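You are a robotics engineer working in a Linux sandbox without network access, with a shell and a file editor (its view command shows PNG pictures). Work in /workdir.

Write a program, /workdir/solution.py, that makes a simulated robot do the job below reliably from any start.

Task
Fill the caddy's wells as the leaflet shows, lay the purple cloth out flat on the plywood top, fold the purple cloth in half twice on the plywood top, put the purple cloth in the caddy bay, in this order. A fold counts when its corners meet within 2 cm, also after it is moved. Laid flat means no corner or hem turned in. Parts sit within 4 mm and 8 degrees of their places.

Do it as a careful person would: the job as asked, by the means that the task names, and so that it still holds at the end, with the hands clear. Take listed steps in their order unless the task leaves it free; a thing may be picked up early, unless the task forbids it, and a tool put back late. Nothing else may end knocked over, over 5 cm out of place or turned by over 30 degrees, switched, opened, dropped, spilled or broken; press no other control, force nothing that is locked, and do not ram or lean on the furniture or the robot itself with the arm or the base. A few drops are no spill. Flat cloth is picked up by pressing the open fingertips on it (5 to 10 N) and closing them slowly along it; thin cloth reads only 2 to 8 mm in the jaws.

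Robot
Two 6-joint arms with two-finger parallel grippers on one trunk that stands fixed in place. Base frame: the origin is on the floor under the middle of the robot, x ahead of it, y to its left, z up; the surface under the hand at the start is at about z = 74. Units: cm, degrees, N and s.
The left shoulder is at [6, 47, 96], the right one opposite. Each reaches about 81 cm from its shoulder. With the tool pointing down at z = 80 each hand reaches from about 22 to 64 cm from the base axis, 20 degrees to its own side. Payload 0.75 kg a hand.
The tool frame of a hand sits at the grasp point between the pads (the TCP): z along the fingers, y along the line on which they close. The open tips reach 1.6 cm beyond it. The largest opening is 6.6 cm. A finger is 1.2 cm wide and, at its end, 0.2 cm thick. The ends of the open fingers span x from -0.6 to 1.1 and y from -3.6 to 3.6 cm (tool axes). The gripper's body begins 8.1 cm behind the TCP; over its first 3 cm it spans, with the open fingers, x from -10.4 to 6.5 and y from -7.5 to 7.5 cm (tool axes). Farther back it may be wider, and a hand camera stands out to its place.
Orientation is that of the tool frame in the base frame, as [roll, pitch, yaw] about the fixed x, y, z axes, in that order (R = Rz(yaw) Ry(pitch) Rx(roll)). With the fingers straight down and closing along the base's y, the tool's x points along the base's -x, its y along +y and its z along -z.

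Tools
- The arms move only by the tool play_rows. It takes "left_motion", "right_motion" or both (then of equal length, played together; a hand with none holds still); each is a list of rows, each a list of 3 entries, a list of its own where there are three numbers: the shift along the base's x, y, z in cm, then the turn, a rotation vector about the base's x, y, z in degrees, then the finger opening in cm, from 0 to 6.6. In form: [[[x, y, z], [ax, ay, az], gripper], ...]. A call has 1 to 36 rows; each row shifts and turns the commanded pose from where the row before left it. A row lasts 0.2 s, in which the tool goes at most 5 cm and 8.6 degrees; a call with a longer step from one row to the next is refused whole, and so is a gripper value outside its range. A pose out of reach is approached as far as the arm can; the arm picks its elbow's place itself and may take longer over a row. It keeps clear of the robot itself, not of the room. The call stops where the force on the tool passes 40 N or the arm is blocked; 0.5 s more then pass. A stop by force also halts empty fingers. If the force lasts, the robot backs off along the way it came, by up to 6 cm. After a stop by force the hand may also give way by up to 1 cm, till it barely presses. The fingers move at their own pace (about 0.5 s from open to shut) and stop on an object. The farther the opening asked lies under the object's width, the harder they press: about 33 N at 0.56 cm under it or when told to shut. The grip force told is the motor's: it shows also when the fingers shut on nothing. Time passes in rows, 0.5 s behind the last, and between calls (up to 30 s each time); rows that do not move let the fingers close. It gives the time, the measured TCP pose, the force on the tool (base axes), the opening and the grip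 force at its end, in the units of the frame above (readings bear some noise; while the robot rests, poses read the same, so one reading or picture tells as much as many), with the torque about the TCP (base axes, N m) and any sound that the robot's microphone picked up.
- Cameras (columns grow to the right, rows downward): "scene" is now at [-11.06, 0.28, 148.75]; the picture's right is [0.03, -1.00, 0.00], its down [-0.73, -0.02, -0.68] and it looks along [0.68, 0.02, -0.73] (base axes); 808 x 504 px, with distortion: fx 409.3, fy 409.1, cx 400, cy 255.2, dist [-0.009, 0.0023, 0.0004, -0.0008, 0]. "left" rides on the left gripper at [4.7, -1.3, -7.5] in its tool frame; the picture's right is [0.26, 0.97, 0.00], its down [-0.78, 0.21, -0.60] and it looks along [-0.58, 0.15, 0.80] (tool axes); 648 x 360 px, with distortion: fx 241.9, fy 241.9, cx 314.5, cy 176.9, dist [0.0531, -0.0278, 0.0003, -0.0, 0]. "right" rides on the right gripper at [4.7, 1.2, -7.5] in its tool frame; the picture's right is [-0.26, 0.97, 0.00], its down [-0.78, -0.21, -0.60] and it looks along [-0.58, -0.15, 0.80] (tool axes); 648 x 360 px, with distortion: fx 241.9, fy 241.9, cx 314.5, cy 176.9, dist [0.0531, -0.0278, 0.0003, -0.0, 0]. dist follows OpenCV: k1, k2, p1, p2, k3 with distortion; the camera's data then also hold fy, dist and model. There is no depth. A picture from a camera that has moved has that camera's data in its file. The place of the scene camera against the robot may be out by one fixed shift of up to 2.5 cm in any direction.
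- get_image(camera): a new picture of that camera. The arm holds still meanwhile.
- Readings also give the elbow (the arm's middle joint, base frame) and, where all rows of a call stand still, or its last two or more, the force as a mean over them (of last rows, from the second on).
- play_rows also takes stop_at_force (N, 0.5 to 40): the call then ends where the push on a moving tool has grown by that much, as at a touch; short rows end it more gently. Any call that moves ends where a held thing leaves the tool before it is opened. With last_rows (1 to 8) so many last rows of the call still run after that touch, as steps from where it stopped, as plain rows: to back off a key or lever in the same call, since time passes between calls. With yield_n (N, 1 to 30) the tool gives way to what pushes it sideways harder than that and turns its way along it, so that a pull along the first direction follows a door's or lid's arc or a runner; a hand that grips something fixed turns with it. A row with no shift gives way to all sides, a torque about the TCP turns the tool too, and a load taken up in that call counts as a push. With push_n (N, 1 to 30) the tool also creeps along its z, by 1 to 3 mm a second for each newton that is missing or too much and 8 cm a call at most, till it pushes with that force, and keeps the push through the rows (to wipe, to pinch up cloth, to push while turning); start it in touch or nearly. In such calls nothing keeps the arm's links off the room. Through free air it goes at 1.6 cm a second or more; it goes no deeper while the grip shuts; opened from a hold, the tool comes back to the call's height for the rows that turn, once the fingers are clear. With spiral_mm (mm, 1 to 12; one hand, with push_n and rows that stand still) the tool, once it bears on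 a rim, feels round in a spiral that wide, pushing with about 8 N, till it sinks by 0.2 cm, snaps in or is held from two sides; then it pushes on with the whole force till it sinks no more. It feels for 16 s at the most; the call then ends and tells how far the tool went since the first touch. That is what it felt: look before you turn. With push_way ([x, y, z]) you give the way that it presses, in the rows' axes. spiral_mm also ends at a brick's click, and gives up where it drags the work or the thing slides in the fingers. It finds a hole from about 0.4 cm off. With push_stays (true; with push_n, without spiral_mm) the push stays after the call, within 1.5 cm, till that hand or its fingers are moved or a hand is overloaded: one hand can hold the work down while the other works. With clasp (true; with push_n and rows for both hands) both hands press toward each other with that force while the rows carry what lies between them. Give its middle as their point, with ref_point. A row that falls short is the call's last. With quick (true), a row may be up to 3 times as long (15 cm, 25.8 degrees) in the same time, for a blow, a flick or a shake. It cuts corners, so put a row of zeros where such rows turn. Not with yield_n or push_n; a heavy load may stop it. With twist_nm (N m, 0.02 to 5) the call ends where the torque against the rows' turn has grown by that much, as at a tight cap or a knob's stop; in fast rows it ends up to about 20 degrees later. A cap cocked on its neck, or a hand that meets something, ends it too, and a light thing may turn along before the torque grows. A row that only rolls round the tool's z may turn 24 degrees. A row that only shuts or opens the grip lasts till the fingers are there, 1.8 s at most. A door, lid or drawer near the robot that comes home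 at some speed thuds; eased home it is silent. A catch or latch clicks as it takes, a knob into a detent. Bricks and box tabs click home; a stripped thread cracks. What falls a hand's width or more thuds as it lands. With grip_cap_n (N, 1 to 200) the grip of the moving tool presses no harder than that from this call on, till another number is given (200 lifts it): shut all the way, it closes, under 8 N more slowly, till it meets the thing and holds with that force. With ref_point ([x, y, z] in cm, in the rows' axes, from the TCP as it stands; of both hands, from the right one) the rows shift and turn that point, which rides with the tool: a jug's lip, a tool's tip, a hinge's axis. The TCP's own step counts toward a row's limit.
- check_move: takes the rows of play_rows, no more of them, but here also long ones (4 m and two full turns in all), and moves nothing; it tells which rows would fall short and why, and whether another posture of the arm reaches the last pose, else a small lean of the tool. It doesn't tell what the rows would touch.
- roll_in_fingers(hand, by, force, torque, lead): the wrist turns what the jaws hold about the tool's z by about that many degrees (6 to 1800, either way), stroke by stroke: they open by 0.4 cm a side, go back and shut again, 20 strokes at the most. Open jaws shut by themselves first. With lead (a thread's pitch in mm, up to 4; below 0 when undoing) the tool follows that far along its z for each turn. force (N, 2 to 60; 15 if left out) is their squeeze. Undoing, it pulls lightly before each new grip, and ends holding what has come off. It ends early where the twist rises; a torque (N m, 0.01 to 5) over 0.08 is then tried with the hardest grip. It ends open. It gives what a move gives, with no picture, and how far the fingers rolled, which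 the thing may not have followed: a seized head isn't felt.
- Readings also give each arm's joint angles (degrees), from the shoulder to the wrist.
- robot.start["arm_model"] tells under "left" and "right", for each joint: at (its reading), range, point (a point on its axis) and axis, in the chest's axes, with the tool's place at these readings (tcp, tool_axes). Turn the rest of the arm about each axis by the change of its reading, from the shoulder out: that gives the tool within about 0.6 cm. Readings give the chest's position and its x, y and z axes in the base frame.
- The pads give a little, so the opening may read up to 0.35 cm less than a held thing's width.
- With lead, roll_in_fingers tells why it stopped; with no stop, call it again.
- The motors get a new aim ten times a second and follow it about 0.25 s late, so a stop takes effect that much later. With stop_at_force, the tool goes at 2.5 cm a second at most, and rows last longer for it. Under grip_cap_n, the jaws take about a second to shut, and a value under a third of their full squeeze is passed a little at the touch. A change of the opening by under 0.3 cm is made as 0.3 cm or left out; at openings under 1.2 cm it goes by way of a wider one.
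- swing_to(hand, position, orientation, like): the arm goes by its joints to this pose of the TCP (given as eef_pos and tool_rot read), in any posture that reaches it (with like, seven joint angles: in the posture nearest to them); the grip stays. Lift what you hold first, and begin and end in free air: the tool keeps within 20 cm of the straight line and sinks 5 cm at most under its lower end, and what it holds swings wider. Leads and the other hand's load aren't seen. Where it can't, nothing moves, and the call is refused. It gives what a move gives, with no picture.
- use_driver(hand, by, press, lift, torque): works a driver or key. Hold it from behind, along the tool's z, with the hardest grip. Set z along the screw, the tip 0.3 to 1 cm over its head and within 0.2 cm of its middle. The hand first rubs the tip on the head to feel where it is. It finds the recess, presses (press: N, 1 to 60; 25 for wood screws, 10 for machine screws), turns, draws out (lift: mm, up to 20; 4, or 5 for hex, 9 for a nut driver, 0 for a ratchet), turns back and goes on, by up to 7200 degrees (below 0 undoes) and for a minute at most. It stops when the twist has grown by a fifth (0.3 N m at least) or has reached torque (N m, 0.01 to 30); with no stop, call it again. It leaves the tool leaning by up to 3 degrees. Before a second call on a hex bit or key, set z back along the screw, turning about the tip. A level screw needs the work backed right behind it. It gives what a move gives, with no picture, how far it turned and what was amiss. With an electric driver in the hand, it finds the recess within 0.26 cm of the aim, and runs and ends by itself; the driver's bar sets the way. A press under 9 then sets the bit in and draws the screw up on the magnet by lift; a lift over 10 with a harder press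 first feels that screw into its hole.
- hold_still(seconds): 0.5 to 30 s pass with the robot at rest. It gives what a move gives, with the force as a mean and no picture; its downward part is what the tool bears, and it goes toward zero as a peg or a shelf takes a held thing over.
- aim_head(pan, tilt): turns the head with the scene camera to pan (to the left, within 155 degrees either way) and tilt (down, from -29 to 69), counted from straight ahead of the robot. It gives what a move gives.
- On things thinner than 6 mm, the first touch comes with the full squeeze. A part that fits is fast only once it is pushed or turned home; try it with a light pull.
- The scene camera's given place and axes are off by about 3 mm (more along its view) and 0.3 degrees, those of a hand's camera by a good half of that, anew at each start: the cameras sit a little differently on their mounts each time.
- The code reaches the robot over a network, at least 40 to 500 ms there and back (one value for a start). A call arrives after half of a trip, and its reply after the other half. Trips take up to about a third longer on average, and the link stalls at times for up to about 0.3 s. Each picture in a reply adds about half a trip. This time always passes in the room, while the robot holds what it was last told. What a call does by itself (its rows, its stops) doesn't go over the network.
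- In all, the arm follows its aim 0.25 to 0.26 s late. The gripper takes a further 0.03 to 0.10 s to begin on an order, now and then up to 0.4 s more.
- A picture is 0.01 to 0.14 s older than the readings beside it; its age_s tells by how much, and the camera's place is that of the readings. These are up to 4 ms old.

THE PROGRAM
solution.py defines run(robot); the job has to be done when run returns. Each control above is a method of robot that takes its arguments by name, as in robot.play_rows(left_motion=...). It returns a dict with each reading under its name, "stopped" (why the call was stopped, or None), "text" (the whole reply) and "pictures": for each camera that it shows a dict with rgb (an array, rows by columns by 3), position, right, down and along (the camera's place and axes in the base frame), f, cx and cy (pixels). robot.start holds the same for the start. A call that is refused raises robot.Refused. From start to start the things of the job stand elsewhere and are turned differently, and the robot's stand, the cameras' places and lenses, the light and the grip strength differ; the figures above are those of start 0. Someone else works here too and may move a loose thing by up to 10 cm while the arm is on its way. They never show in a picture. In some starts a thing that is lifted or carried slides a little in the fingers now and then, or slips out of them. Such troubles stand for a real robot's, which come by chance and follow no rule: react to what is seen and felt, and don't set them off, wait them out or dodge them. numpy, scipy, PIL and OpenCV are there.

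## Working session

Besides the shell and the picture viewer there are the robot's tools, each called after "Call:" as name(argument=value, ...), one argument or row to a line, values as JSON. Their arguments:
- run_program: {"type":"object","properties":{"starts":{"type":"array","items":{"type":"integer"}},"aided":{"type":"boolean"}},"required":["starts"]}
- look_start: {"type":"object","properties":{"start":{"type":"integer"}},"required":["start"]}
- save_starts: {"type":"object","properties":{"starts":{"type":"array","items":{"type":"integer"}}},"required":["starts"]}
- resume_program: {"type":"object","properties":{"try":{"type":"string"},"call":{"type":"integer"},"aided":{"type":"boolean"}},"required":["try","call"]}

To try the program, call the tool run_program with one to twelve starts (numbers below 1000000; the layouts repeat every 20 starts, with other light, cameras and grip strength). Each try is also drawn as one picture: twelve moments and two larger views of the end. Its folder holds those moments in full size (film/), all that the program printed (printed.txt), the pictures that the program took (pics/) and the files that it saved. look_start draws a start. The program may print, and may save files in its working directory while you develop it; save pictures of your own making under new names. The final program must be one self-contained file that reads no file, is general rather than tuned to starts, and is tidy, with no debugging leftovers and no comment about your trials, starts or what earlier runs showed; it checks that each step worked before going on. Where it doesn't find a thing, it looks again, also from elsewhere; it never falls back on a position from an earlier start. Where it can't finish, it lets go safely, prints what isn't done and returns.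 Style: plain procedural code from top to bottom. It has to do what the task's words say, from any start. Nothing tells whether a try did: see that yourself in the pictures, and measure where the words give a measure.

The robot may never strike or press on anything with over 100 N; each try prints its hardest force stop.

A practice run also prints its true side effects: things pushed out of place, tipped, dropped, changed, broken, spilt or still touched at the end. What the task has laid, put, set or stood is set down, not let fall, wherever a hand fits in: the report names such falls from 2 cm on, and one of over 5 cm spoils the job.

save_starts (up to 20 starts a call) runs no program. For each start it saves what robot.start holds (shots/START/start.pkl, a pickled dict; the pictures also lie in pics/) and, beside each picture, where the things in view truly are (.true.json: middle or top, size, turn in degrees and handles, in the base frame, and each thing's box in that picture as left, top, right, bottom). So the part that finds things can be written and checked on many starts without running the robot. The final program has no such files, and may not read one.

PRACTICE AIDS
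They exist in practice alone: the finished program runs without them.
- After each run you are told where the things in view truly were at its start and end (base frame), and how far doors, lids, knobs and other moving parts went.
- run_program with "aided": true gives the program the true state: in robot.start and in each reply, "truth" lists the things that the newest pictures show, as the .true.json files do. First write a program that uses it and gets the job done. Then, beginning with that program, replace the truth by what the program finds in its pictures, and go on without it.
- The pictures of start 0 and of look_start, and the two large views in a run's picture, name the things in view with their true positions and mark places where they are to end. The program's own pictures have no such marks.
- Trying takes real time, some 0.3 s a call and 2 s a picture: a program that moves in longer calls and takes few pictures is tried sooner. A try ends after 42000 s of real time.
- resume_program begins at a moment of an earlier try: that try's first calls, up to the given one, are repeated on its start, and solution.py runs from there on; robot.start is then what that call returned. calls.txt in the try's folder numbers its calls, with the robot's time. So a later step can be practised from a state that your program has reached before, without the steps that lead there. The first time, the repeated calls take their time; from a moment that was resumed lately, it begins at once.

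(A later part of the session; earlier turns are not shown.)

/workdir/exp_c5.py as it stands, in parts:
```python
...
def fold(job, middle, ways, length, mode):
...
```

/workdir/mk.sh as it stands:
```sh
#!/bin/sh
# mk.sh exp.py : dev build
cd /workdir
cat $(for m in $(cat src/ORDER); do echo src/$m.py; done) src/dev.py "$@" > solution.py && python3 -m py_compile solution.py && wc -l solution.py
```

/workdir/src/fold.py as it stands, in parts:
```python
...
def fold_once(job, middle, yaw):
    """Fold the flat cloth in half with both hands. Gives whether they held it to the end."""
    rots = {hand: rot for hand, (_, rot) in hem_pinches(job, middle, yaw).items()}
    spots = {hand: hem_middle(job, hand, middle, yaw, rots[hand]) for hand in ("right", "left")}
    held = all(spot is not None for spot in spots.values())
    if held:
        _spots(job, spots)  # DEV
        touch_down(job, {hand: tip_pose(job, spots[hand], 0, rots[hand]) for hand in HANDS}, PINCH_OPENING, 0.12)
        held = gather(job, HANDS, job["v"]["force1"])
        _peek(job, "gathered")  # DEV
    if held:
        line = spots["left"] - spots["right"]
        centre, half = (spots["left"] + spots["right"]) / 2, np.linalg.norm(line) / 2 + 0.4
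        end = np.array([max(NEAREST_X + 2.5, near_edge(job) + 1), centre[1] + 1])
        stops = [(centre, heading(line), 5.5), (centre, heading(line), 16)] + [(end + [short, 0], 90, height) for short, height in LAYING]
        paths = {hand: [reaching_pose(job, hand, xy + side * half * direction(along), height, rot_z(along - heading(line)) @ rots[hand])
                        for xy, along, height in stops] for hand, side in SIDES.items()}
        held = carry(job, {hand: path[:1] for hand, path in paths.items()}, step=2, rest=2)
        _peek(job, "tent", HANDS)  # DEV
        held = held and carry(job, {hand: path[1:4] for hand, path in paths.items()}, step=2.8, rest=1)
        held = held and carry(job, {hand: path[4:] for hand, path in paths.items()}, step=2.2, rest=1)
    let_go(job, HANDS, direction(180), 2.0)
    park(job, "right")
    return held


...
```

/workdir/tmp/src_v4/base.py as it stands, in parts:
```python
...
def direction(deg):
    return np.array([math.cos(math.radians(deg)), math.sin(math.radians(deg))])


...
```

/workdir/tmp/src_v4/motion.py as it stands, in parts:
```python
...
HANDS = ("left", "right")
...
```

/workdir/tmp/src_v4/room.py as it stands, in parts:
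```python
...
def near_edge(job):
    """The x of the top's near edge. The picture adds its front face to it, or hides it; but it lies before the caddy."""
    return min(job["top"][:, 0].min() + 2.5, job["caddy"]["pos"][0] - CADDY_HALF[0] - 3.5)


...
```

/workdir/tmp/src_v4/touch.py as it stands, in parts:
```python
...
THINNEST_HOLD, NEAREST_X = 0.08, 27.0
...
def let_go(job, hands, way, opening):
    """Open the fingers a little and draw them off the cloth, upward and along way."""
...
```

View /workdir/tmp/a.png

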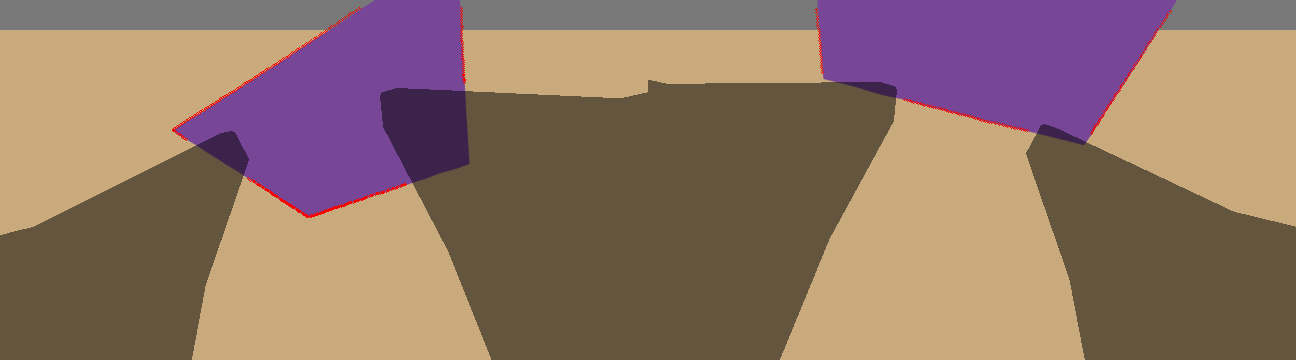

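```bash
cd /workdir && python3 - <<'E'
def sub(f,a,b):
    s=open(f).read();assert s.count(a)==1,(f,a,s.count(a));open(f,'w').write(s.replace(a,b))
sub('src/fold.py','max(NEAREST_X + 2.5, near_edge(job) + 1)','max(NEAREST_X + 2.5 + abs(rots["right"][2, 0]), near_edge(job) + 1)')
sub('src/fold.py','let_go(job, HANDS, direction(180), 2.0)','let_go(job, HANDS, 0.5 * direction(180), 2.0)')
E
./mk.sh exp_k1.py; for L in 2; do timeout 500 python3 fake4.py $L | tail -2; done
```

```text
2556 solution.py
put_in_bay 26.6 True
{('left', 'things'): (0.6, [27.0, 16.0, 76.0]), ('left', 'caddy'): (1.2, [35.0, 13.0, 77.0]), ('left', 'margin'): (1.0, [62.0, 63.0, 76.0]), ('right', 'things'): (-0.5, [50.0, 15.0, 87.0]), ('right', 'caddy'): (1.4, [37.0, 15.0, 77.0]), ('right', 'margin'): (0.7, [51.0, 15.0, 87.0])}
```

Call:
run_program(
  starts=[0,1,2,3,4,6,8,10,12,15,16,17],
  aided=true,
)

```text
start 0: the program ran to its end; ended at 304 s after 130 calls; force stops 0; side effects: none; picture: runs/025_start0/film.png
truly, at the start (base frame, cm): wax tin middle [55.3, -43.1, 76.4], turned 98.0 degrees; pocket lube can middle [37.5, -25.8, 79.6], turned -174.0 degrees; tyre sealant bottle middle [45.8, -27.6, 78.6], turned 15.0 degrees; chrome polish bottle middle [60.4, -29.5, 78.9], turned -147.0 degrees; visor spray bottle middle [39.7, -39.2, 79.0], turned 44.0 degrees; touch-up paint bottle middle [24.1, -35.3, 77.4], turned 37.0 degrees; spare bulb case middle [54.1, -33.9, 76.9], turned -157.0 degrees; purple cloth middle [45.9, 27.6, 75.6], its own corners [[41.9, 27.5, 74.1], [43.1, 16.3, 74.1], [39.7, 25.5, 74.1], [56.3, 39.9, 74.6]], 29% lying open; plywood top top [56.0, 0.0, 74.0], turned -90.0 degrees; caddy bay top [34.6, -10.0, 74.4], turned -90.0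 degrees; care kit caddy middle [41.0, -10.0, 75.5], turned -90.0 degrees
truly, at the end (base frame, cm): wax tin middle [55.3, -43.1, 76.4], turned 98.0 degrees; pocket lube can middle [37.5, -25.8, 79.6], turned -174.0 degrees; tyre sealant bottle middle [45.8, -27.6, 78.6], turned 15.0 degrees; chrome polish bottle middle [60.4, -29.5, 78.9], turned -147.0 degrees; visor spray bottle middle [39.7, -39.2, 79.0], turned 44.0 degrees; touch-up paint bottle middle [24.1, -35.3, 77.4], turned 37.0 degrees; spare bulb case middle [54.1, -33.9, 76.9], turned -157.0 degrees; purple cloth middle [44.0, 39.7, 74.2], its own corners [[59.0, 47.4, 74.1], [30.9, 47.5, 74.1], [28.5, 26.3, 74.1], [57.8, 25.2, 74.4]], 88% lying open; plywood top top [56.0, 0.0, 74.0], turned -90.0 degrees; caddy bay top [34.6, -10.0, 74.4], turned -90.0 degrees

start 1: the program ran to its end; ended at 334 s after 148 calls; force stops 0; side effects: none; picture: runs/025_start1/film.png
truly, at the start (base frame, cm): wax tin middle [49.6, -29.5, 76.4], turned -86.0 degrees; pocket lube can middle [69.6, -33.7, 79.6], turned -148.0 degrees; tyre sealant bottle middle [36.4, -26.4, 78.6], turned -109.0 degrees; chrome polish bottle middle [53.6, -41.4, 78.9], turned -84.0 degrees; visor spray bottle middle [41.5, -46.8, 79.0], turned -127.0 degrees; touch-up paint bottle middle [40.9, -34.1, 77.4], turned -115.0 degrees; spare bulb case middle [65.3, -26.2, 76.9], turned -170.0 degrees; purple cloth middle [45.6, 29.3, 76.3], its own corners [[40.9, 27.5, 74.1], [48.2, 20.4, 74.1], [40.1, 25.0, 78.2], [50.5, 41.7, 74.3]], 21% lying open; plywood top top [66.0, 0.0, 74.0], turned -90.0 degrees; caddy bay top [44.6, -10.0, 74.4], turned -90.0 degrees
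truly, at the end (base frame, cm): wax tin middle [49.6, -29.5, 76.4], turned -86.0 degrees; pocket lube can middle [69.6, -33.7, 79.6], turned -148.0 degrees; tyre sealant bottle middle [36.4, -26.4, 78.6], turned -109.0 degrees; chrome polish bottle middle [53.6, -41.4, 78.9], turned -84.0 degrees; visor spray bottle middle [41.5, -46.8, 79.0], turned -127.0 degrees; touch-up paint bottle middle [40.9, -34.1, 77.4], turned -115.0 degrees; spare bulb case middle [65.3, -26.2, 76.9], turned -170.0 degrees; purple cloth middle [42.9, 12.2, 75.6], its own corners [[50.1, 15.8, 74.4], [40.9, 2.6, 74.2], [43.4, 28.4, 74.4], [50.3, 13.5, 75.5]], 26% lying open; plywood top top [66.0, 0.0, 74.0], turned -90.0 degrees; caddy bay top [44.6, -10.0, 74.4], turned -90.0 degrees

start 2: the program ran to its end; ended at 306 s after 121 calls; force stops 0; side effects: none; picture: runs/025_start2/film.png
truly, at the start (base frame, cm): wax tin middle [60.1, -22.1, 76.4], turned 41.0 degrees; pocket lube can middle [63.3, -10.5, 79.6], turned -146.0 degrees; tyre sealant bottle middle [37.9, -22.1, 78.6], turned 34.0 degrees; chrome polish bottle middle [51.4, -28.2, 78.9], turned 168.0 degrees; visor spray bottle middle [44.4, -35.3, 79.0], turned 24.0 degrees; touch-up paint bottle middle [33.4, -30.0, 77.4], turned -111.0 degrees; spare bulb case middle [28.4, -26.4, 76.9], turned 8.0 degrees; purple cloth middle [45.5, 37.0, 76.0], its own corners [[40.5, 36.5, 74.1], [46.9, 29.7, 74.1], [47.5, 31.3, 77.4], [48.8, 49.8, 74.1]], 23% lying open; plywood top top [56.0, 10.0, 74.0], turned -90.0 degrees; caddy bay top [34.6, 0.0, 74.4], turned -90.0 degrees; care kit caddy middle [41.0, 0.0, 75.5], turned -90.0 degrees
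truly, at the end (base frame, cm): wax tin middle [60.1, -22.1, 76.4], turned 41.0 degrees; pocket lube can middle [63.3, -10.5, 79.6], turned -146.0 degrees; tyre sealant bottle middle [37.9, -22.1, 78.6], turned 34.0 degrees; chrome polish bottle middle [51.4, -28.2, 78.9], turned 168.0 degrees; visor spray bottle middle [44.4, -35.3, 79.0], turned 24.0 degrees; touch-up paint bottle middle [33.4, -30.0, 77.4], turned -111.0 degrees; spare bulb case middle [28.4, -26.4, 76.9], turned 8.0 degrees; purple cloth middle [35.9, 29.3, 74.1], its own corners [[20.3, 15.4, 74.1], [49.8, 14.0, 74.1], [51.5, 43.3, 74.3], [22.6, 44.6, 75.2]], 99% lying open; plywood top top [56.0, 10.0, 74.0], turned -90.0 degrees; caddy bay top [34.6, 0.0, 74.4], turned -90.0 degrees; care kit caddy middle [41.0, 0.0, 75.5], turned -90.0 degrees

start 3: the program ran to its end; ended at 315 s after 134 calls; force stops 0; side effects: none; picture: runs/025_start3/film.png
truly, at the start (base frame, cm): wax tin middle [57.4, -27.3, 76.4], turned 2.0 degrees; pocket lube can middle [41.8, -40.7, 79.6], turned 141.0 degrees; tyre sealant bottle middle [28.7, -23.2, 78.6], turned -77.0 degrees; chrome polish bottle middle [49.5, -27.8, 78.9], turned -168.0 degrees; visor spray bottle middle [26.0, -30.8, 79.0], turned -125.0 degrees; touch-up paint bottle middle [44.4, -20.7, 77.4], turned -94.0 degrees; spare bulb case middle [27.0, -37.5, 76.9], turned 156.0 degrees; purple cloth middle [39.1, 26.7, 76.2], its own corners [[34.0, 25.8, 74.1], [38.4, 16.9, 74.1], [33.3, 25.3, 77.5], [47.1, 34.4, 74.1]], 20% lying open; plywood top top [51.0, 5.0, 74.0], turned -90.0 degrees; caddy bay top [29.6, -5.0, 74.4], turned -90.0 degrees; care kit caddy middle [36.0, -5.0, 75.5], turned -90.0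 degrees; leaflet middle [70.7, 2.0, 87.3], turned -83.0 degrees
truly, at the end (base frame, cm): wax tin middle [57.4, -27.3, 76.4], turned 2.0 degrees; pocket lube can middle [41.8, -40.7, 79.6], turned 141.0 degrees; tyre sealant bottle middle [28.7, -23.2, 78.6], turned -77.0 degrees; chrome polish bottle middle [49.5, -27.8, 78.9], turned -168.0 degrees; visor spray bottle middle [26.0, -30.8, 79.0], turned -125.0 degrees; touch-up paint bottle middle [44.4, -20.7, 77.4], turned -94.0 degrees; spare bulb case middle [27.0, -37.5, 76.9], turned 156.0 degrees; purple cloth middle [46.3, 52.6, 74.9], its own corners [[38.7, 56.6, 75.0], [31.3, 44.5, 74.1], [42.2, 56.9, 74.1], [66.4, 53.5, 74.1]], 51% lying open; plywood top top [51.0, 5.0, 74.0], turned -90.0 degrees; caddy bay top [29.6, -5.0, 74.4], turned -90.0 degrees

start 4: the program ran to its end; ended at 428 s after 177 calls; force stops 0; side effects: none; picture: runs/025_start4/film.png
truly, at the start (base frame, cm): wax tin middle [48.7, -23.3, 76.4], turned -123.0 degrees; pocket lube can middle [60.2, -28.7, 79.6], turned -139.0 degrees; tyre sealant bottle middle [34.4, -42.9, 78.6], turned -73.0 degrees; chrome polish bottle middle [41.8, -32.4, 78.9], turned 102.0 degrees; visor spray bottle middle [36.8, -23.8, 79.0], turned 19.0 degrees; touch-up paint bottle middle [60.8, -21.6, 77.4], turned 4.0 degrees; spare bulb case middle [42.4, -41.9, 76.9], turned 158.0 degrees; purple cloth middle [45.1, 33.6, 75.9], its own corners [[40.6, 33.2, 74.1], [46.2, 25.1, 74.1], [39.3, 28.9, 77.4], [52.1, 44.9, 74.1]], 22% lying open; plywood top top [61.0, 5.0, 74.0], turned -90.0 degrees; caddy bay top [39.6, -5.0, 74.4], turned -90.0 degrees; care kit caddy middle [46.0, -5.0, 75.5], turned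 -90.0 degrees
truly, at the end (base frame, cm): wax tin middle [48.7, -23.3, 76.4], turned -123.0 degrees; pocket lube can middle [60.2, -28.7, 79.6], turned -139.0 degrees; tyre sealant bottle middle [34.4, -42.9, 78.6], turned -73.0 degrees; chrome polish bottle middle [41.8, -32.4, 78.9], turned 102.0 degrees; visor spray bottle middle [36.8, -23.8, 79.0], turned 19.0 degrees; touch-up paint bottle middle [60.8, -21.6, 77.4], turned 4.0 degrees; spare bulb case middle [42.4, -41.9, 76.9], turned 158.0 degrees; purple cloth middle [39.6, -5.7, 75.5], its own corners [[47.4, 0.2, 74.5], [44.4, 1.0, 74.9], [44.5, 3.9, 74.5], [45.1, -0.5, 74.6]], 26% lying open; plywood top top [61.0, 5.0, 74.0], turned -90.0 degrees; caddy bay top [39.6, -5.0, 74.4], turned -90.0 degrees

start 6: the program ran to its end; ended at 342 s after 148 calls; force stops 0; side effects: none; picture: runs/025_start6/film.png
truly, at the start (base frame, cm): wax tin middle [41.9, -43.8, 76.4], turned 94.0 degrees; pocket lube can middle [32.0, -47.8, 79.6], turned 12.0 degrees; tyre sealant bottle middle [34.4, -38.2, 78.6], turned -178.0 degrees; chrome polish bottle middle [50.7, -43.6, 78.9], turned 71.0 degrees; visor spray bottle middle [65.9, -35.0, 79.0], turned 144.0 degrees; touch-up paint bottle middle [44.1, -53.9, 77.4], turned 45.0 degrees; spare bulb case middle [50.7, -36.0, 76.9], turned 78.0 degrees; purple cloth middle [42.4, 11.0, 76.1], its own corners [[38.2, 8.9, 74.1], [45.3, 1.6, 74.1], [37.3, 6.4, 77.3], [50.3, 18.9, 74.1]], 21% lying open; plywood top top [61.0, -10.0, 74.0], turned -90.0 degrees; caddy bay top [39.6, -20.0, 74.4], turned -90.0 degrees; care kit caddy middle [46.0, -20.0, 75.5], turned -90.0 degrees
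truly, at the end (base frame, cm): wax tin middle [41.9, -43.8, 76.4], turned 94.0 degrees; pocket lube can middle [32.0, -47.8, 79.6], turned 12.0 degrees; tyre sealant bottle middle [34.4, -38.2, 78.6], turned -178.0 degrees; chrome polish bottle middle [50.7, -43.6, 78.9], turned 71.0 degrees; visor spray bottle middle [65.9, -35.0, 79.0], turned 144.0 degrees; touch-up paint bottle middle [44.1, -53.9, 77.4], turned 45.0 degrees; spare bulb case middle [50.7, -36.0, 76.9], turned 78.0 degrees; purple cloth middle [39.3, -20.4, 74.9], its own corners [[49.3, -16.2, 74.5], [47.3, -15.1, 74.8], [44.2, -12.2, 74.5], [44.7, -12.4, 74.6]], 28% lying open; plywood top top [61.0, -10.0, 74.0], turned -90.0 degrees; caddy bay top [39.6, -20.0, 74.4], turned -90.0 degrees

start 8: the program ran to its end; ended at 303 s after 115 calls; force stops 0; side effects: none; picture: runs/025_start8/film.png
truly, at the start (base frame, cm): wax tin middle [39.9, -30.1, 76.4], turned -152.0 degrees; pocket lube can middle [73.6, -28.4, 79.6], turned -55.0 degrees; tyre sealant bottle middle [58.9, -24.6, 78.6], turned -64.0 degrees; chrome polish bottle middle [48.8, -26.7, 78.9], turned 54.0 degrees; visor spray bottle middle [40.3, -21.2, 79.0], turned -109.0 degrees; touch-up paint bottle middle [72.2, -20.5, 77.4], turned 179.0 degrees; spare bulb case middle [48.1, -43.5, 76.9], turned 43.0 degrees; purple cloth middle [52.5, 27.5, 76.3], its own corners [[48.2, 27.2, 74.1], [55.1, 20.8, 74.1], [49.6, 23.5, 80.8], [50.2, 41.1, 74.1]], 21% lying open; plywood top top [61.0, 5.0, 74.0], turned -90.0 degrees; caddy bay top [39.6, -5.0, 74.4], turned -90.0 degrees; care kit caddy middle [46.0, -5.0, 75.5], turned -90.0 degrees
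truly, at the end (base frame, cm): wax tin middle [39.9, -30.1, 76.4], turned -152.0 degrees; pocket lube can middle [73.6, -28.4, 79.6], turned -55.0 degrees; tyre sealant bottle middle [58.9, -24.6, 78.6], turned -64.0 degrees; chrome polish bottle middle [48.8, -26.7, 78.9], turned 54.0 degrees; visor spray bottle middle [40.3, -21.2, 79.0], turned -109.0 degrees; touch-up paint bottle middle [72.2, -20.5, 77.4], turned 179.0 degrees; spare bulb case middle [48.1, -43.5, 76.9], turned 43.0 degrees; purple cloth middle [40.6, 37.8, 74.1], its own corners [[25.5, 23.5, 74.1], [51.5, 25.8, 74.1], [56.0, 52.1, 74.1], [26.6, 52.6, 74.1]], 100% lying open; plywood top top [61.0, 5.0, 74.0], turned -90.0 degrees; caddy bay top [39.6, -5.0, 74.4], turned -90.0 degrees

start 10: the program ran to its end; ended at 310 s after 130 calls; force stops 0; side effects: none; picture: runs/025_start10/film.png
truly, at the start (base frame, cm): wax tin middle [40.5, -29.7, 76.4], turned -179.0 degrees; pocket lube can middle [53.0, -30.2, 79.6], turned -27.0 degrees; tyre sealant bottle middle [44.7, -42.1, 78.6], turned 19.0 degrees; chrome polish bottle middle [61.8, -24.2, 78.9], turned -173.0 degrees; visor spray bottle middle [68.2, -35.7, 79.0], turned 31.0 degrees; touch-up paint bottle middle [60.0, -36.5, 77.4], turned -35.0 degrees; spare bulb case middle [30.3, -37.4, 76.9], turned -26.0 degrees; purple cloth middle [47.3, 30.5, 75.6], its own corners [[41.7, 30.1, 74.1], [48.6, 22.5, 74.1], [53.1, 21.9, 74.1], [53.0, 43.5, 74.3]], 29% lying open; plywood top top [61.0, 0.0, 74.0], turned -90.0 degrees; caddy bay top [39.6, -10.0, 74.4], turned -90.0 degrees; care kit caddy middle [46.0, -10.0, 75.5], turned -90.0 degrees
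truly, at the end (base frame, cm): wax tin middle [40.5, -29.7, 76.4], turned -179.0 degrees; pocket lube can middle [53.0, -30.2, 79.6], turned -27.0 degrees; tyre sealant bottle middle [44.7, -42.1, 78.6], turned 19.0 degrees; chrome polish bottle middle [61.8, -24.2, 78.9], turned -173.0 degrees; visor spray bottle middle [68.2, -35.7, 79.0], turned 31.0 degrees; touch-up paint bottle middle [60.0, -36.5, 77.4], turned -35.0 degrees; spare bulb case middle [30.3, -37.4, 76.9], turned -26.0 degrees; purple cloth middle [63.5, 46.2, 74.2], its own corners [[47.1, 59.1, 74.1], [51.6, 30.3, 75.9], [79.9, 33.3, 74.1], [76.3, 62.8, 74.4]], 100% lying open; plywood top top [61.0, 0.0, 74.0], turned -90.0 degrees; caddy bay top [39.6, -10.0, 74.4], turned -90.0 degrees

start 12: the program ran to its end; ended at 305 s after 124 calls; force stops 0; side effects: none; picture: runs/025_start12/film.png
truly, at the start (base frame, cm): wax tin middle [32.9, -47.6, 76.4], turned -18.0 degrees; pocket lube can middle [62.8, -32.0, 79.6], turned -22.0 degrees; tyre sealant bottle middle [39.6, -37.3, 78.6], turned 20.0 degrees; chrome polish bottle middle [47.2, -54.3, 78.9], turned -101.0 degrees; visor spray bottle middle [53.8, -36.8, 79.0], turned 116.0 degrees; touch-up paint bottle middle [52.0, -30.3, 77.4], turned 163.0 degrees; spare bulb case middle [53.5, -50.6, 76.9], turned 64.0 degrees; purple cloth middle [46.9, 21.9, 76.5], its own corners [[42.8, 20.6, 74.1], [48.3, 16.3, 74.1], [42.2, 22.2, 74.1], [49.4, 33.0, 74.1]], 21% lying open; plywood top top [61.0, -5.0, 74.0], turned -90.0 degrees; caddy bay top [39.6, -15.0, 74.4], turned -90.0 degrees; care kit caddy middle [46.0, -15.0, 75.5], turned -90.0 degrees
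truly, at the end (base frame, cm): wax tin middle [32.9, -47.6, 76.4], turned -18.0 degrees; pocket lube can middle [62.8, -32.0, 79.6], turned -22.0 degrees; tyre sealant bottle middle [39.6, -37.3, 78.6], turned 20.0 degrees; chrome polish bottle middle [47.2, -54.3, 78.9], turned -101.0 degrees; visor spray bottle middle [53.8, -36.8, 79.0], turned 116.0 degrees; touch-up paint bottle middle [52.0, -30.3, 77.4], turned 163.0 degrees; spare bulb case middle [53.5, -50.6, 76.9], turned 64.0 degrees; purple cloth middle [43.3, 38.7, 74.5], its own corners [[49.8, 24.1, 74.1], [27.5, 37.2, 74.2], [37.1, 58.2, 74.1], [60.4, 42.4, 75.1]], 79% lying open; plywood top top [61.0, -5.0, 74.0], turned -90.0 degrees; caddy bay top [39.6, -15.0, 74.4], turned -90.0 degrees

start 15: the program ran to its end; ended at 313 s after 119 calls; force stops 0; side effects: none; picture: runs/025_start15/film.png
truly, at the start (base frame, cm): wax tin middle [23.5, -53.4, 76.4], turned 83.0 degrees; pocket lube can middle [28.8, -39.9, 79.6], turned -173.0 degrees; tyre sealant bottle middle [49.7, -50.3, 78.6], turned 140.0 degrees; chrome polish bottle middle [44.2, -39.8, 78.9], turned -99.0 degrees; visor spray bottle middle [51.2, -35.8, 79.0], turned 10.0 degrees; touch-up paint bottle middle [27.0, -30.3, 77.4], turned -88.0 degrees; spare bulb case middle [55.4, -43.7, 76.9], turned -121.0 degrees; purple cloth middle [36.0, 13.9, 76.1], its own corners [[31.0, 13.5, 74.1], [34.5, 4.4, 74.1], [29.8, 14.0, 76.4], [45.8, 21.8, 74.1]], 19% lying open; plywood top top [51.0, -5.0, 74.0], turned -90.0 degrees; caddy bay top [29.6, -15.0, 74.4], turned -90.0 degrees; care kit caddy middle [36.0, -15.0, 75.5], turned -90.0 degrees; leaflet middle [71.9, -16.2, 87.3], turned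 -87.0 degrees
truly, at the end (base frame, cm): wax tin middle [23.5, -53.4, 76.4], turned 83.0 degrees; pocket lube can middle [28.8, -39.9, 79.6], turned -173.0 degrees; tyre sealant bottle middle [49.7, -50.3, 78.6], turned 140.0 degrees; chrome polish bottle middle [44.2, -39.8, 78.9], turned -99.0 degrees; visor spray bottle middle [51.2, -35.8, 79.0], turned 10.0 degrees; touch-up paint bottle middle [27.0, -30.3, 77.4], turned -88.0 degrees; spare bulb case middle [55.4, -43.7, 76.9], turned -121.0 degrees; purple cloth middle [51.4, 44.3, 75.2], its own corners [[46.9, 45.2, 75.0], [33.2, 49.9, 74.1], [46.8, 41.2, 74.1], [69.2, 43.4, 74.9]], 42% lying open; plywood top top [51.0, -5.0, 74.0], turned -90.0 degrees; caddy bay top [29.6, -15.0, 74.4], turned -90.0 degrees

start 16: the program ran to its end; ended at 349 s after 141 calls; force stops 0; side effects: none; picture: runs/025_start16/film.png
truly, at the start (base frame, cm): wax tin middle [28.7, -21.1, 76.4], turned 107.0 degrees; pocket lube can middle [51.3, -24.0, 79.6], turned -177.0 degrees; tyre sealant bottle middle [51.9, -35.5, 78.6], turned -85.0 degrees; chrome polish bottle middle [66.4, -29.6, 78.9], turned 19.0 degrees; visor spray bottle middle [39.4, -26.8, 79.0], turned 172.0 degrees; touch-up paint bottle middle [61.7, -23.7, 77.4], turned -70.0 degrees; spare bulb case middle [39.8, -35.7, 76.9], turned 91.0 degrees; purple cloth middle [48.1, 30.4, 75.6], its own corners [[44.8, 30.8, 74.1], [45.9, 19.6, 74.1], [41.3, 26.2, 74.6], [58.2, 41.1, 74.1]], 26% lying open; plywood top top [56.0, 5.0, 74.0], turned -90.0 degrees; caddy bay top [34.6, -5.0, 74.4], turned -90.0 degrees; care kit caddy middle [41.0, -5.0, 75.5], turned -90.0 degrees
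truly, at the end (base frame, cm): wax tin middle [28.7, -21.1, 76.4], turned 107.0 degrees; pocket lube can middle [51.3, -24.0, 79.6], turned -177.0 degrees; tyre sealant bottle middle [51.9, -35.5, 78.6], turned -85.0 degrees; chrome polish bottle middle [66.4, -29.6, 78.9], turned 19.0 degrees; visor spray bottle middle [39.4, -26.8, 79.0], turned 172.0 degrees; touch-up paint bottle middle [61.7, -23.7, 77.4], turned -70.0 degrees; spare bulb case middle [39.8, -35.7, 76.9], turned 91.0 degrees; purple cloth middle [34.9, -6.2, 75.0], its own corners [[40.1, 3.9, 74.5], [40.4, 1.2, 75.0], [39.8, -0.4, 75.0], [42.0, 0.8, 74.5]], 28% lying open; plywood top top [56.0, 5.0, 74.0], turned -90.0 degrees; caddy bay top [34.6, -5.0, 74.4], turned -90.0 degrees

start 17: the program ran to its end; ended at 300 s after 127 calls; force stops 0; side effects: none; picture: runs/025_start17/film.png
truly, at the start (base frame, cm): wax tin middle [42.2, -42.9, 76.4], turned -150.0 degrees; pocket lube can middle [56.7, -42.7, 79.6], turned -146.0 degrees; tyre sealant bottle middle [36.6, -27.1, 78.6], turned -162.0 degrees; chrome polish bottle middle [76.3, -35.7, 78.9], turned -2.0 degrees; visor spray bottle middle [59.5, -27.8, 79.0], turned 173.0 degrees; touch-up paint bottle middle [48.6, -23.7, 77.4], turned 178.0 degrees; spare bulb case middle [65.2, -35.0, 76.9], turned 164.0 degrees; purple cloth middle [47.9, 20.8, 76.0], its own corners [[43.1, 20.3, 74.1], [46.3, 9.6, 74.3], [41.8, 19.6, 77.4], [55.8, 31.4, 74.3]], 22% lying open; plywood top top [66.0, 0.0, 74.0], turned -90.0 degrees; caddy bay top [44.6, -10.0, 74.4], turned -90.0 degrees; care kit caddy middle [51.0, -10.0, 75.5], turned -90.0 degrees
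truly, at the end (base frame, cm): wax tin middle [42.2, -42.9, 76.4], turned -150.0 degrees; pocket lube can middle [56.7, -42.7, 79.6], turned -146.0 degrees; tyre sealant bottle middle [36.6, -27.1, 78.6], turned -162.0 degrees; chrome polish bottle middle [76.3, -35.7, 78.9], turned -2.0 degrees; visor spray bottle middle [59.5, -27.8, 79.0], turned 173.0 degrees; touch-up paint bottle middle [48.6, -23.7, 77.4], turned 178.0 degrees; spare bulb case middle [65.2, -35.0, 76.9], turned 164.0 degrees; purple cloth middle [46.2, 21.3, 74.1], its own corners [[61.5, 35.7, 74.6], [32.0, 36.5, 74.2], [30.9, 6.9, 74.1], [60.1, 6.4, 74.1]], 100% lying open; plywood top top [66.0, 0.0, 74.0], turned -90.0 degrees; caddy bay top [44.6, -10.0, 74.4], turned -90.0 degrees; care kit caddy middle [51.0, -10.0, 75.5], turned -90.0 degrees; leaflet middle [87.8, -9.5, 87.3], turned -97.0 degrees
```

```bash
cd /workdir; for s in 0 2 3 8; do echo == $s; grep -E "SEE|lack|lay |place|slid|STOP|gathered|closer" runs/025_start$s/log.txt | sed -E 's/\[\[.*sides/sides/; s/\(array.*//' | awk '{printf "%s; ", $0} /SEE/{print ""}' | cut -c1-250; done
```

```text
== 0
[30 56 149] SEE 0.29 28.19 0 open 0.29 top 78.7 sides [19.0, 11.3, 9.8, 22.0]; 
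[32 59 159] closer 2.64 [-0.21, -0.51]; [34 64 190] gathered [([54.19, 40.41, 74.29], 0.16, [-9.0, 1.4, 9.5])]; [34 64 190] lay [1.0, 0.0] [47.0, 50.5] [37, 12, 49, 14, 3]; [39 78 270] SEE 0.56 36.51 0 open 0.51 top 77.1 sides [25.5, 18.6, 23.0, 28.3
[41 80 275] closer 2.67 [-0.21, 0.03]; [43 86 318] gathered [([35.25, 62.62, 74.45], 0.22, [3.0, 1.4, 12.2])]; [43 86 318] lay [-1.0, 0.0] [47.0, 50.5] [46, 5, 42, 15, 7]; [48 99 415] SEE 0.48 38.19 0 open 0.47 top 77.0 sides [13.2, 27.5, 22.8, 15.2]
[48 99 415] lack 55.01 17.0 ; [51 109 476] slid [0.74, 0.5, 0.44]; [54 115 504] SEE 0.46 37.64 0 open 0.48 top 76.8 sides [13.2, 28.3, 23.3, 15.2]; 
[54 115 504] lack 65.71 18.62 ; [57 126 566] slid [0.23, -0.99, 0.15]; [60 131 587] SEE 0.6 39.1 1 open 0.61 top 76.3 sides [13.0, 28.3, 23.3, 29.1]; 
[60 131 587] lack 33.73 17.31 ; [63 142 636] slid [0.96, 0.18, 0.39]; [66 148 655] SEE 0.71 36.97 0 open 0.71 top 76.2 sides [11.7, 29.0, 23.0, 28.5]; 
[66 148 655] lack 62.03 9.85 ; [69 159 706] slid [0.21, -0.12, 0.34]; [72 163 726] SEE 0.74 37.05 1 open 0.72 top 75.9 sides [11.6, 29.1, 21.7, 28.3]; 
[72 163 726] lack 28.97 8.76 ; [75 172 798] slid [0.47, 0.44, 0.38]; [78 179 830] SEE 0.88 39.8 0 open 0.89 top 75.3 sides [23.2, 29.0, 23.6, 29.5]; 
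[78 179 830] lack 32.98 3.78 ; [81 188 893] slid [0.54, -0.47, 0.43]; [84 192 915] SEE 0.86 38.95 1 open 0.86 top 75.6 sides [19.9, 27.4, 21.7, 29.2]; 
[84 192 915] lack 32.43 4.67 ; [87 201 974] slid [0.65, 0.51, 0.38]; [90 208 998] SEE 0.88 39.76 2 open 0.89 top 75.3 sides [23.3, 29.1, 23.6, 29.4]; 
[90 208 998] lack 29.0 3.67 ; [93 217 1071] slid [0.13, -0.56, 0.38]; [96 221 1101] SEE 0.87 40.08 3 open 0.87 top 75.8 sides [22.2, 28.0, 21.1, 29.2]; 
[96 221 1101] lack 16.98 4.76 ; [99 231 1150] slid [0.64, 0.27, 0.26]; [102 237 1169] SEE 0.88 39.9 0 open 0.89 top 75.3 sides [23.2, 29.0, 23.6, 29.5]; 
[102 237 1169] lack 32.53 3.79 ; [105 246 1215] slid [1.02, -0.31, 0.44]; [108 250 1232] SEE 0.88 40.11 1 open 0.89 top 75.5 sides [22.0, 29.0, 23.2, 29.2]; 
[108 250 1232] lack 29.96 3.97 ; [111 259 1274] slid [0.74, 0.09, 0.38]; [114 266 1296] SEE 0.88 39.83 2 open 0.9 top 75.3 sides [23.1, 29.1, 23.6, 29.6]; 
[114 266 1296] lack 28.93 3.52 ; [117 274 1331] slid [0.67, -0.71, 0.37]; [120 278 1343] SEE 0.87 40.21 3 open 0.87 top 75.6 sides [21.6, 28.2, 22.1, 29.3]; 
[120 278 1343] lack 30.05 4.28 ; [123 288 1381] slid [0.3, 0.06, 0.38]; [126 294 1399] SEE 0.89 39.75 4 open 0.9 top 75.3 sides [23.2, 29.2, 23.5, 29.6]; 
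[126 294 1399] lack 28.85 3.81 ; [129 303 1429] slid [0.04, -0.2, 0.38]; 
== 2
[30 61 157] SEE 0.21 25.79 0 open 0.23 top 79.8 sides [15.7, 9.3, 3.7, 18.8]; 
[32 65 168] closer 6.44 [-3.15, -0.7]; [34 75 220] gathered [([48.64, 47.83, 74.2], 0.96, [-2.0, 0.8, 8.5])]; [34 75 221] lay [-1.0, 0.0] [47.0, 58.5] [48, 6, 37, 21, 14]; [39 93 341] SEE 0.33 32.31 0 open 0.33 top 79.1 sides [13.4, 18.6, 23.7, 7.1];
[41 97 352] closer 2.47 [0.33, 0.22]; [43 104 406] gathered [([58.19, 62.34, 74.19], 0.24, [4.6, 1.5, 11.1])]; [43 104 406] lay [1.0, 0.0] [47.0, 58.5] [13, 13, 45, 6, 2]; [48 118 499] SEE 0.45 36.27 0 open 0.43 top 78.3 sides [14.3, 23.4, 20.2, 17.5
[50 121 507] closer 3.91 [-0.48, -0.96]; [52 126 557] gathered [([33.32, 62.02, 74.33], 0.24, [-7.6, -3.6, 13.0])]; [52 126 557] lay [-1.0, 0.0] [47.0, 58.5] [46, 6, 37, 21, 14]; [57 139 649] SEE 0.44 36.53 0 open 0.46 top 77.6 sides [24.4, 13.0, 15.
[57 139 649] lack 88.25 20.02 ; [60 150 697] slid [0.49, 0.34, 0.31]; [63 156 714] SEE 0.56 33.17 0 open 0.59 top 78.1 sides [20.4, 13.8, 17.1, 21.1]; 
[63 156 714] lack 48.31 11.83 ; [66 168 769] slid [0.25, -0.23, 0.22]; [69 173 790] SEE 0.83 38.76 0 open 0.84 top 76.2 sides [29.3, 29.8, 16.2, 27.2]; 
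[69 173 790] lack 21.62 8.07 ; [72 184 865] slid [1.29, -0.33, 0.3]; [75 190 891] SEE 0.84 41.14 0 open 0.87 top 76.8 sides [28.7, 28.6, 28.8, 26.1]; 
[75 190 891] lack 23.92 4.78 ; [78 200 953] slid [0.56, -0.32, 0.2]; [81 206 978] SEE 0.93 41.67 1 open 0.96 top 75.3 sides [28.8, 28.9, 29.3, 29.1]; 
[81 206 978] lack 5.84 1.64 ; [84 216 1030] slid [0.87, -0.23, 0.31]; [87 221 1053] SEE 0.95 41.89 0 open 0.97 top 75.3 sides [29.3, 29.6, 29.0, 28.6]; 
[87 221 1053] lack 3.4 1.6 ; [90 231 1121] slid [0.3, 0.27, 0.2]; [93 237 1157] SEE 0.97 41.95 0 open 1.0 top 75.3 sides [29.2, 29.5, 29.6, 29.1]; 
[93 237 1157] lack 1.14 1.31 ; [96 247 1195] slid [1.22, -0.21, 0.27]; [99 251 1212] SEE 0.97 41.84 0 open 0.99 top 75.3 sides [29.4, 29.4, 29.5, 29.1]; 
[99 251 1212] lack 1.02 1.05 ; [102 260 1247] slid [0.46, -0.1, 0.26]; [105 266 1267] SEE 0.97 41.71 1 open 0.99 top 75.3 sides [29.3, 29.5, 29.4, 28.9]; 
[105 266 1267] lack 1.05 1.1 ; [108 276 1307] slid [-0.25, -0.52, 0.15]; [111 282 1328] SEE 0.98 41.77 2 open 1.0 top 75.3 sides [29.0, 29.6, 29.5, 29.0]; 
[111 282 1328] lack 1.04 1.08 ; [114 291 1367] slid [0.75, -0.19, 0.3]; [117 296 1380] SEE 0.98 42.03 3 open 1.0 top 75.2 sides [29.4, 29.5, 29.5, 29.3]; 
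[117 296 1380] lack 0.0 0.0 ; [117 296 1380] place [4.37, 12.21] -14.0 227.86 40.05; [120 304 1411] slid [0.44, 0.02, 0.29]; 
== 3
[30 55 144] SEE 0.19 25.4 0 open 0.2 top 80.2 sides [15.7, 9.9, 10.4, 16.9]; 
[32 59 154] closer 4.97 [-2.88, -0.84]; [34 69 254] gathered [([47.43, 34.91, 74.42], 0.7, [3.1, -1.6, 11.8])]; [34 69 254] lay [1.0, 0.0] [47.5, 55.0] [47, 11, 45, 11, 3]; [39 82 346] SEE 0.36 36.84 0 open 0.33 top 78.3 sides [20.4, 16.7, 22.1, 10.3
[41 85 353] closer 2.93 [-0.16, 0.85]; [43 90 393] gathered [([36.46, 51.34, 74.39], 1.0, [-5.3, 4.8, 11.7])]; [43 90 393] lay [-1.0, 0.0] [47.5, 55.0] [43, 8, 38, 19, 12]; [48 102 472] SEE 0.43 36.15 0 open 0.44 top 78.6 sides [13.5, 23.3, 26.8, 10.
[50 106 482] closer 2.98 [0.73, 0.45]; [52 111 521] gathered [([62.24, 52.5, 74.38], 0.23, [8.4, -0.7, 10.3])]; [52 111 521] lay [1.0, 0.0] [47.5, 55.0] [9, 11, 45, 11, 3]; [57 124 620] SEE 0.35 37.45 0 open 0.38 top 78.2 sides [15.0, 22.8, 19.3, 19.
[57 124 620] lack 72.7 23.43 ; [60 133 679] slid [0.64, 0.33, 0.45]; [63 138 697] SEE 0.31 36.54 0 open 0.33 top 78.0 sides [15.2, 21.8, 17.2, 19.2]; 
[65 142 705] closer 1.89 [-0.43, 0.27]; [67 148 740] gathered [([31.94, 22.94, 74.28], 0.23, [1.5, 0.7, 11.1])]; [67 148 740] lay [-1.0, 0.0] [47.5, 55.0] [50, 8, 38, 19, 12]; [72 160 843] SEE 0.35 37.42 0 open 0.37 top 77.1 sides [16.7, 23.7, 23.1, 
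[74 164 854] closer 2.86 [0.76, 0.27]; [76 168 884] STOPPED ['left'] stopped in row 8 (left hand): the held thing left the tool; the commanded pose is now the  [; [76 168 884] gathered [([62.24, 48.98, 74.22], 0.69, [5.1, -0.5, 0.4])]; [76 168 884] l
[81 182 988] lack 57.76 21.92 ; [84 191 1040] slid [0.7, 0.36, 0.35]; [87 196 1067] SEE 0.42 36.61 0 open 0.43 top 76.9 sides [21.1, 21.4, 13.7, 26.8]; 
[87 196 1067] lack 60.16 20.66 ; [90 207 1173] slid [1.35, -0.43, 0.84]; [93 211 1190] SEE 0.43 37.38 1 open 0.45 top 76.9 sides [21.1, 22.6, 14.9, 26.4]; 
[93 211 1191] lack 52.18 21.24 ; [96 219 1241] slid [0.34, 0.21, 0.37]; [99 224 1259] SEE 0.38 33.52 2 open 0.38 top 76.8 sides [21.2, 14.7, 7.0, 27.3]; 
[99 224 1259] lack 108.37 20.7 ; [102 234 1303] slid [1.24, 0.48, 0.68]; [105 238 1320] SEE 0.47 35.28 3 open 0.44 top 76.8 sides [20.1, 22.9, 15.1, 25.4]; 
[105 238 1320] lack 56.71 19.57 ; [108 246 1363] slid [0.19, -0.21, 0.45]; [111 251 1379] SEE 0.47 36.16 4 open 0.42 top 76.7 sides [21.2, 19.2, 12.2, 27.3]; 
[111 251 1379] lack 72.27 19.24 ; [114 261 1437] slid [0.49, -0.2, 0.62]; [117 266 1453] SEE 0.44 34.61 5 open 0.45 top 76.6 sides [21.3, 23.5, 16.8, 27.2]; 
[119 272 1463] closer 2.24 [-0.04, 0.4]; [121 282 1521] gathered [([52.98, 21.12, 74.32], 0.78, [1.2, -1.2, 10.7])]; [121 282 1521] lay [-1.0, 0.0] [47.5, 55.0] [22, 8, 38, 19, 12]; [127 297 1715] SEE 0.48 35.9 0 open 0.5 top 77.4 sides [11.9, 26.1, 
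[129 300 1727] closer 1.88 [0.43, -0.03]; [131 305 1760] STOPPED ['left'] stopped in row 8 (left hand): the held thing left the tool; the commanded pose is now the  [; [131 305 1760] gathered [([61.47, 48.69, 74.25], 0.81, [5.4, -0.1, 0.6])]; [131 30
== 8
[30 61 162] SEE 0.2 24.12 0 open 0.21 top 81.5 sides [14.0, 9.4, 9.1, 18.8]; 
[32 65 171] closer 2.88 [0.38, -0.44]; [34 76 270] gathered [([49.92, 37.91, 73.98], 0.76, [-4.4, 1.0, 9.4])]; [34 76 270] lay [-1.0, 0.0] [47.0, 54.5] [44, 3, 39, 18, 10]; [39 90 388] SEE 0.41 34.6 0 open 0.39 top 78.0 sides [25.5, 9.8, 12.0, 20.6];
[41 94 398] closer 4.22 [-0.93, -1.61]; [43 101 440] gathered [([58.52, 53.39, 73.78], 0.25, [-3.7, -1.2, 9.9])]; [43 101 440] lay [1.0, 0.0] [47.0, 54.5] [23, 12, 47, 10, 2]; [48 115 552] SEE 0.46 36.33 0 open 0.45 top 77.1 sides [18.4, 13.7, 24.2, 
[50 118 559] closer 2.49 [0.23, -0.42]; [52 129 649] gathered [([37.0, 47.31, 74.06], 0.76, [-2.1, 0.4, 10.5])]; [52 129 649] lay [-1.0, 0.0] [47.0, 54.5] [45, 3, 39, 18, 10]; [57 142 727] SEE 0.43 32.62 0 open 0.43 top 78.0 sides [21.4, 6.0, 11.7, 1
[57 142 727] lack 98.5 21.9 ; [60 154 828] slid [0.74, 0.18, 0.21]; [63 160 867] SEE 0.54 31.63 0 open 0.54 top 77.0 sides [18.2, 7.4, 11.0, 18.7]; 
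[63 160 867] lack 84.28 15.37 ; [66 173 950] slid [0.41, -0.36, -0.23]; [69 178 973] SEE 0.68 34.13 0 open 0.66 top 77.3 sides [24.9, 10.5, 13.1, 27.2]; 
[69 178 973] lack 74.24 9.71 ; [72 190 1051] slid [0.62, -0.05, 0.15]; [75 197 1098] SEE 0.74 35.83 1 open 0.71 top 77.1 sides [23.2, 11.4, 26.2, 23.4]; 
[75 197 1098] lack 34.65 8.61 ; [78 208 1152] slid [0.31, -0.36, -0.26]; [81 214 1170] SEE 0.79 35.89 0 open 0.81 top 77.6 sides [27.0, 12.9, 26.8, 29.4]; 
[81 214 1170] lack 29.89 7.18 ; [84 225 1234] slid [0.54, 0.19, 0.12]; [87 231 1257] SEE 0.81 36.39 0 open 0.81 top 77.6 sides [28.0, 13.9, 26.6, 29.5]; 
[87 231 1257] lack 29.28 6.6 ; [90 241 1302] slid [0.28, -0.29, -0.12]; [93 246 1321] SEE 0.96 39.14 1 open 0.95 top 75.0 sides [26.5, 22.6, 26.6, 29.5]; 
[93 246 1321] lack 6.55 3.84 ; [96 256 1348] slid [0.63, 0.04, -0.21]; [99 261 1363] SEE 0.97 41.47 0 open 0.98 top 75.1 sides [28.8, 25.9, 26.8, 29.3]; 
[99 261 1363] lack 3.11 3.06 ; [102 271 1394] slid [1.04, 0.37, -0.06]; [105 275 1407] SEE 0.98 41.77 0 open 0.99 top 75.1 sides [29.2, 26.1, 26.6, 29.3]; 
[105 275 1408] lack 3.01 2.8 ; [108 285 1446] slid [0.7, 0.4, -0.13]; [111 292 1468] SEE 0.98 41.43 1 open 0.99 top 75.3 sides [29.2, 26.2, 26.6, 29.2]; 
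[111 292 1468] lack 3.03 2.8 ; [114 301 1508] slid [1.1, -0.32, -0.03]; 
```

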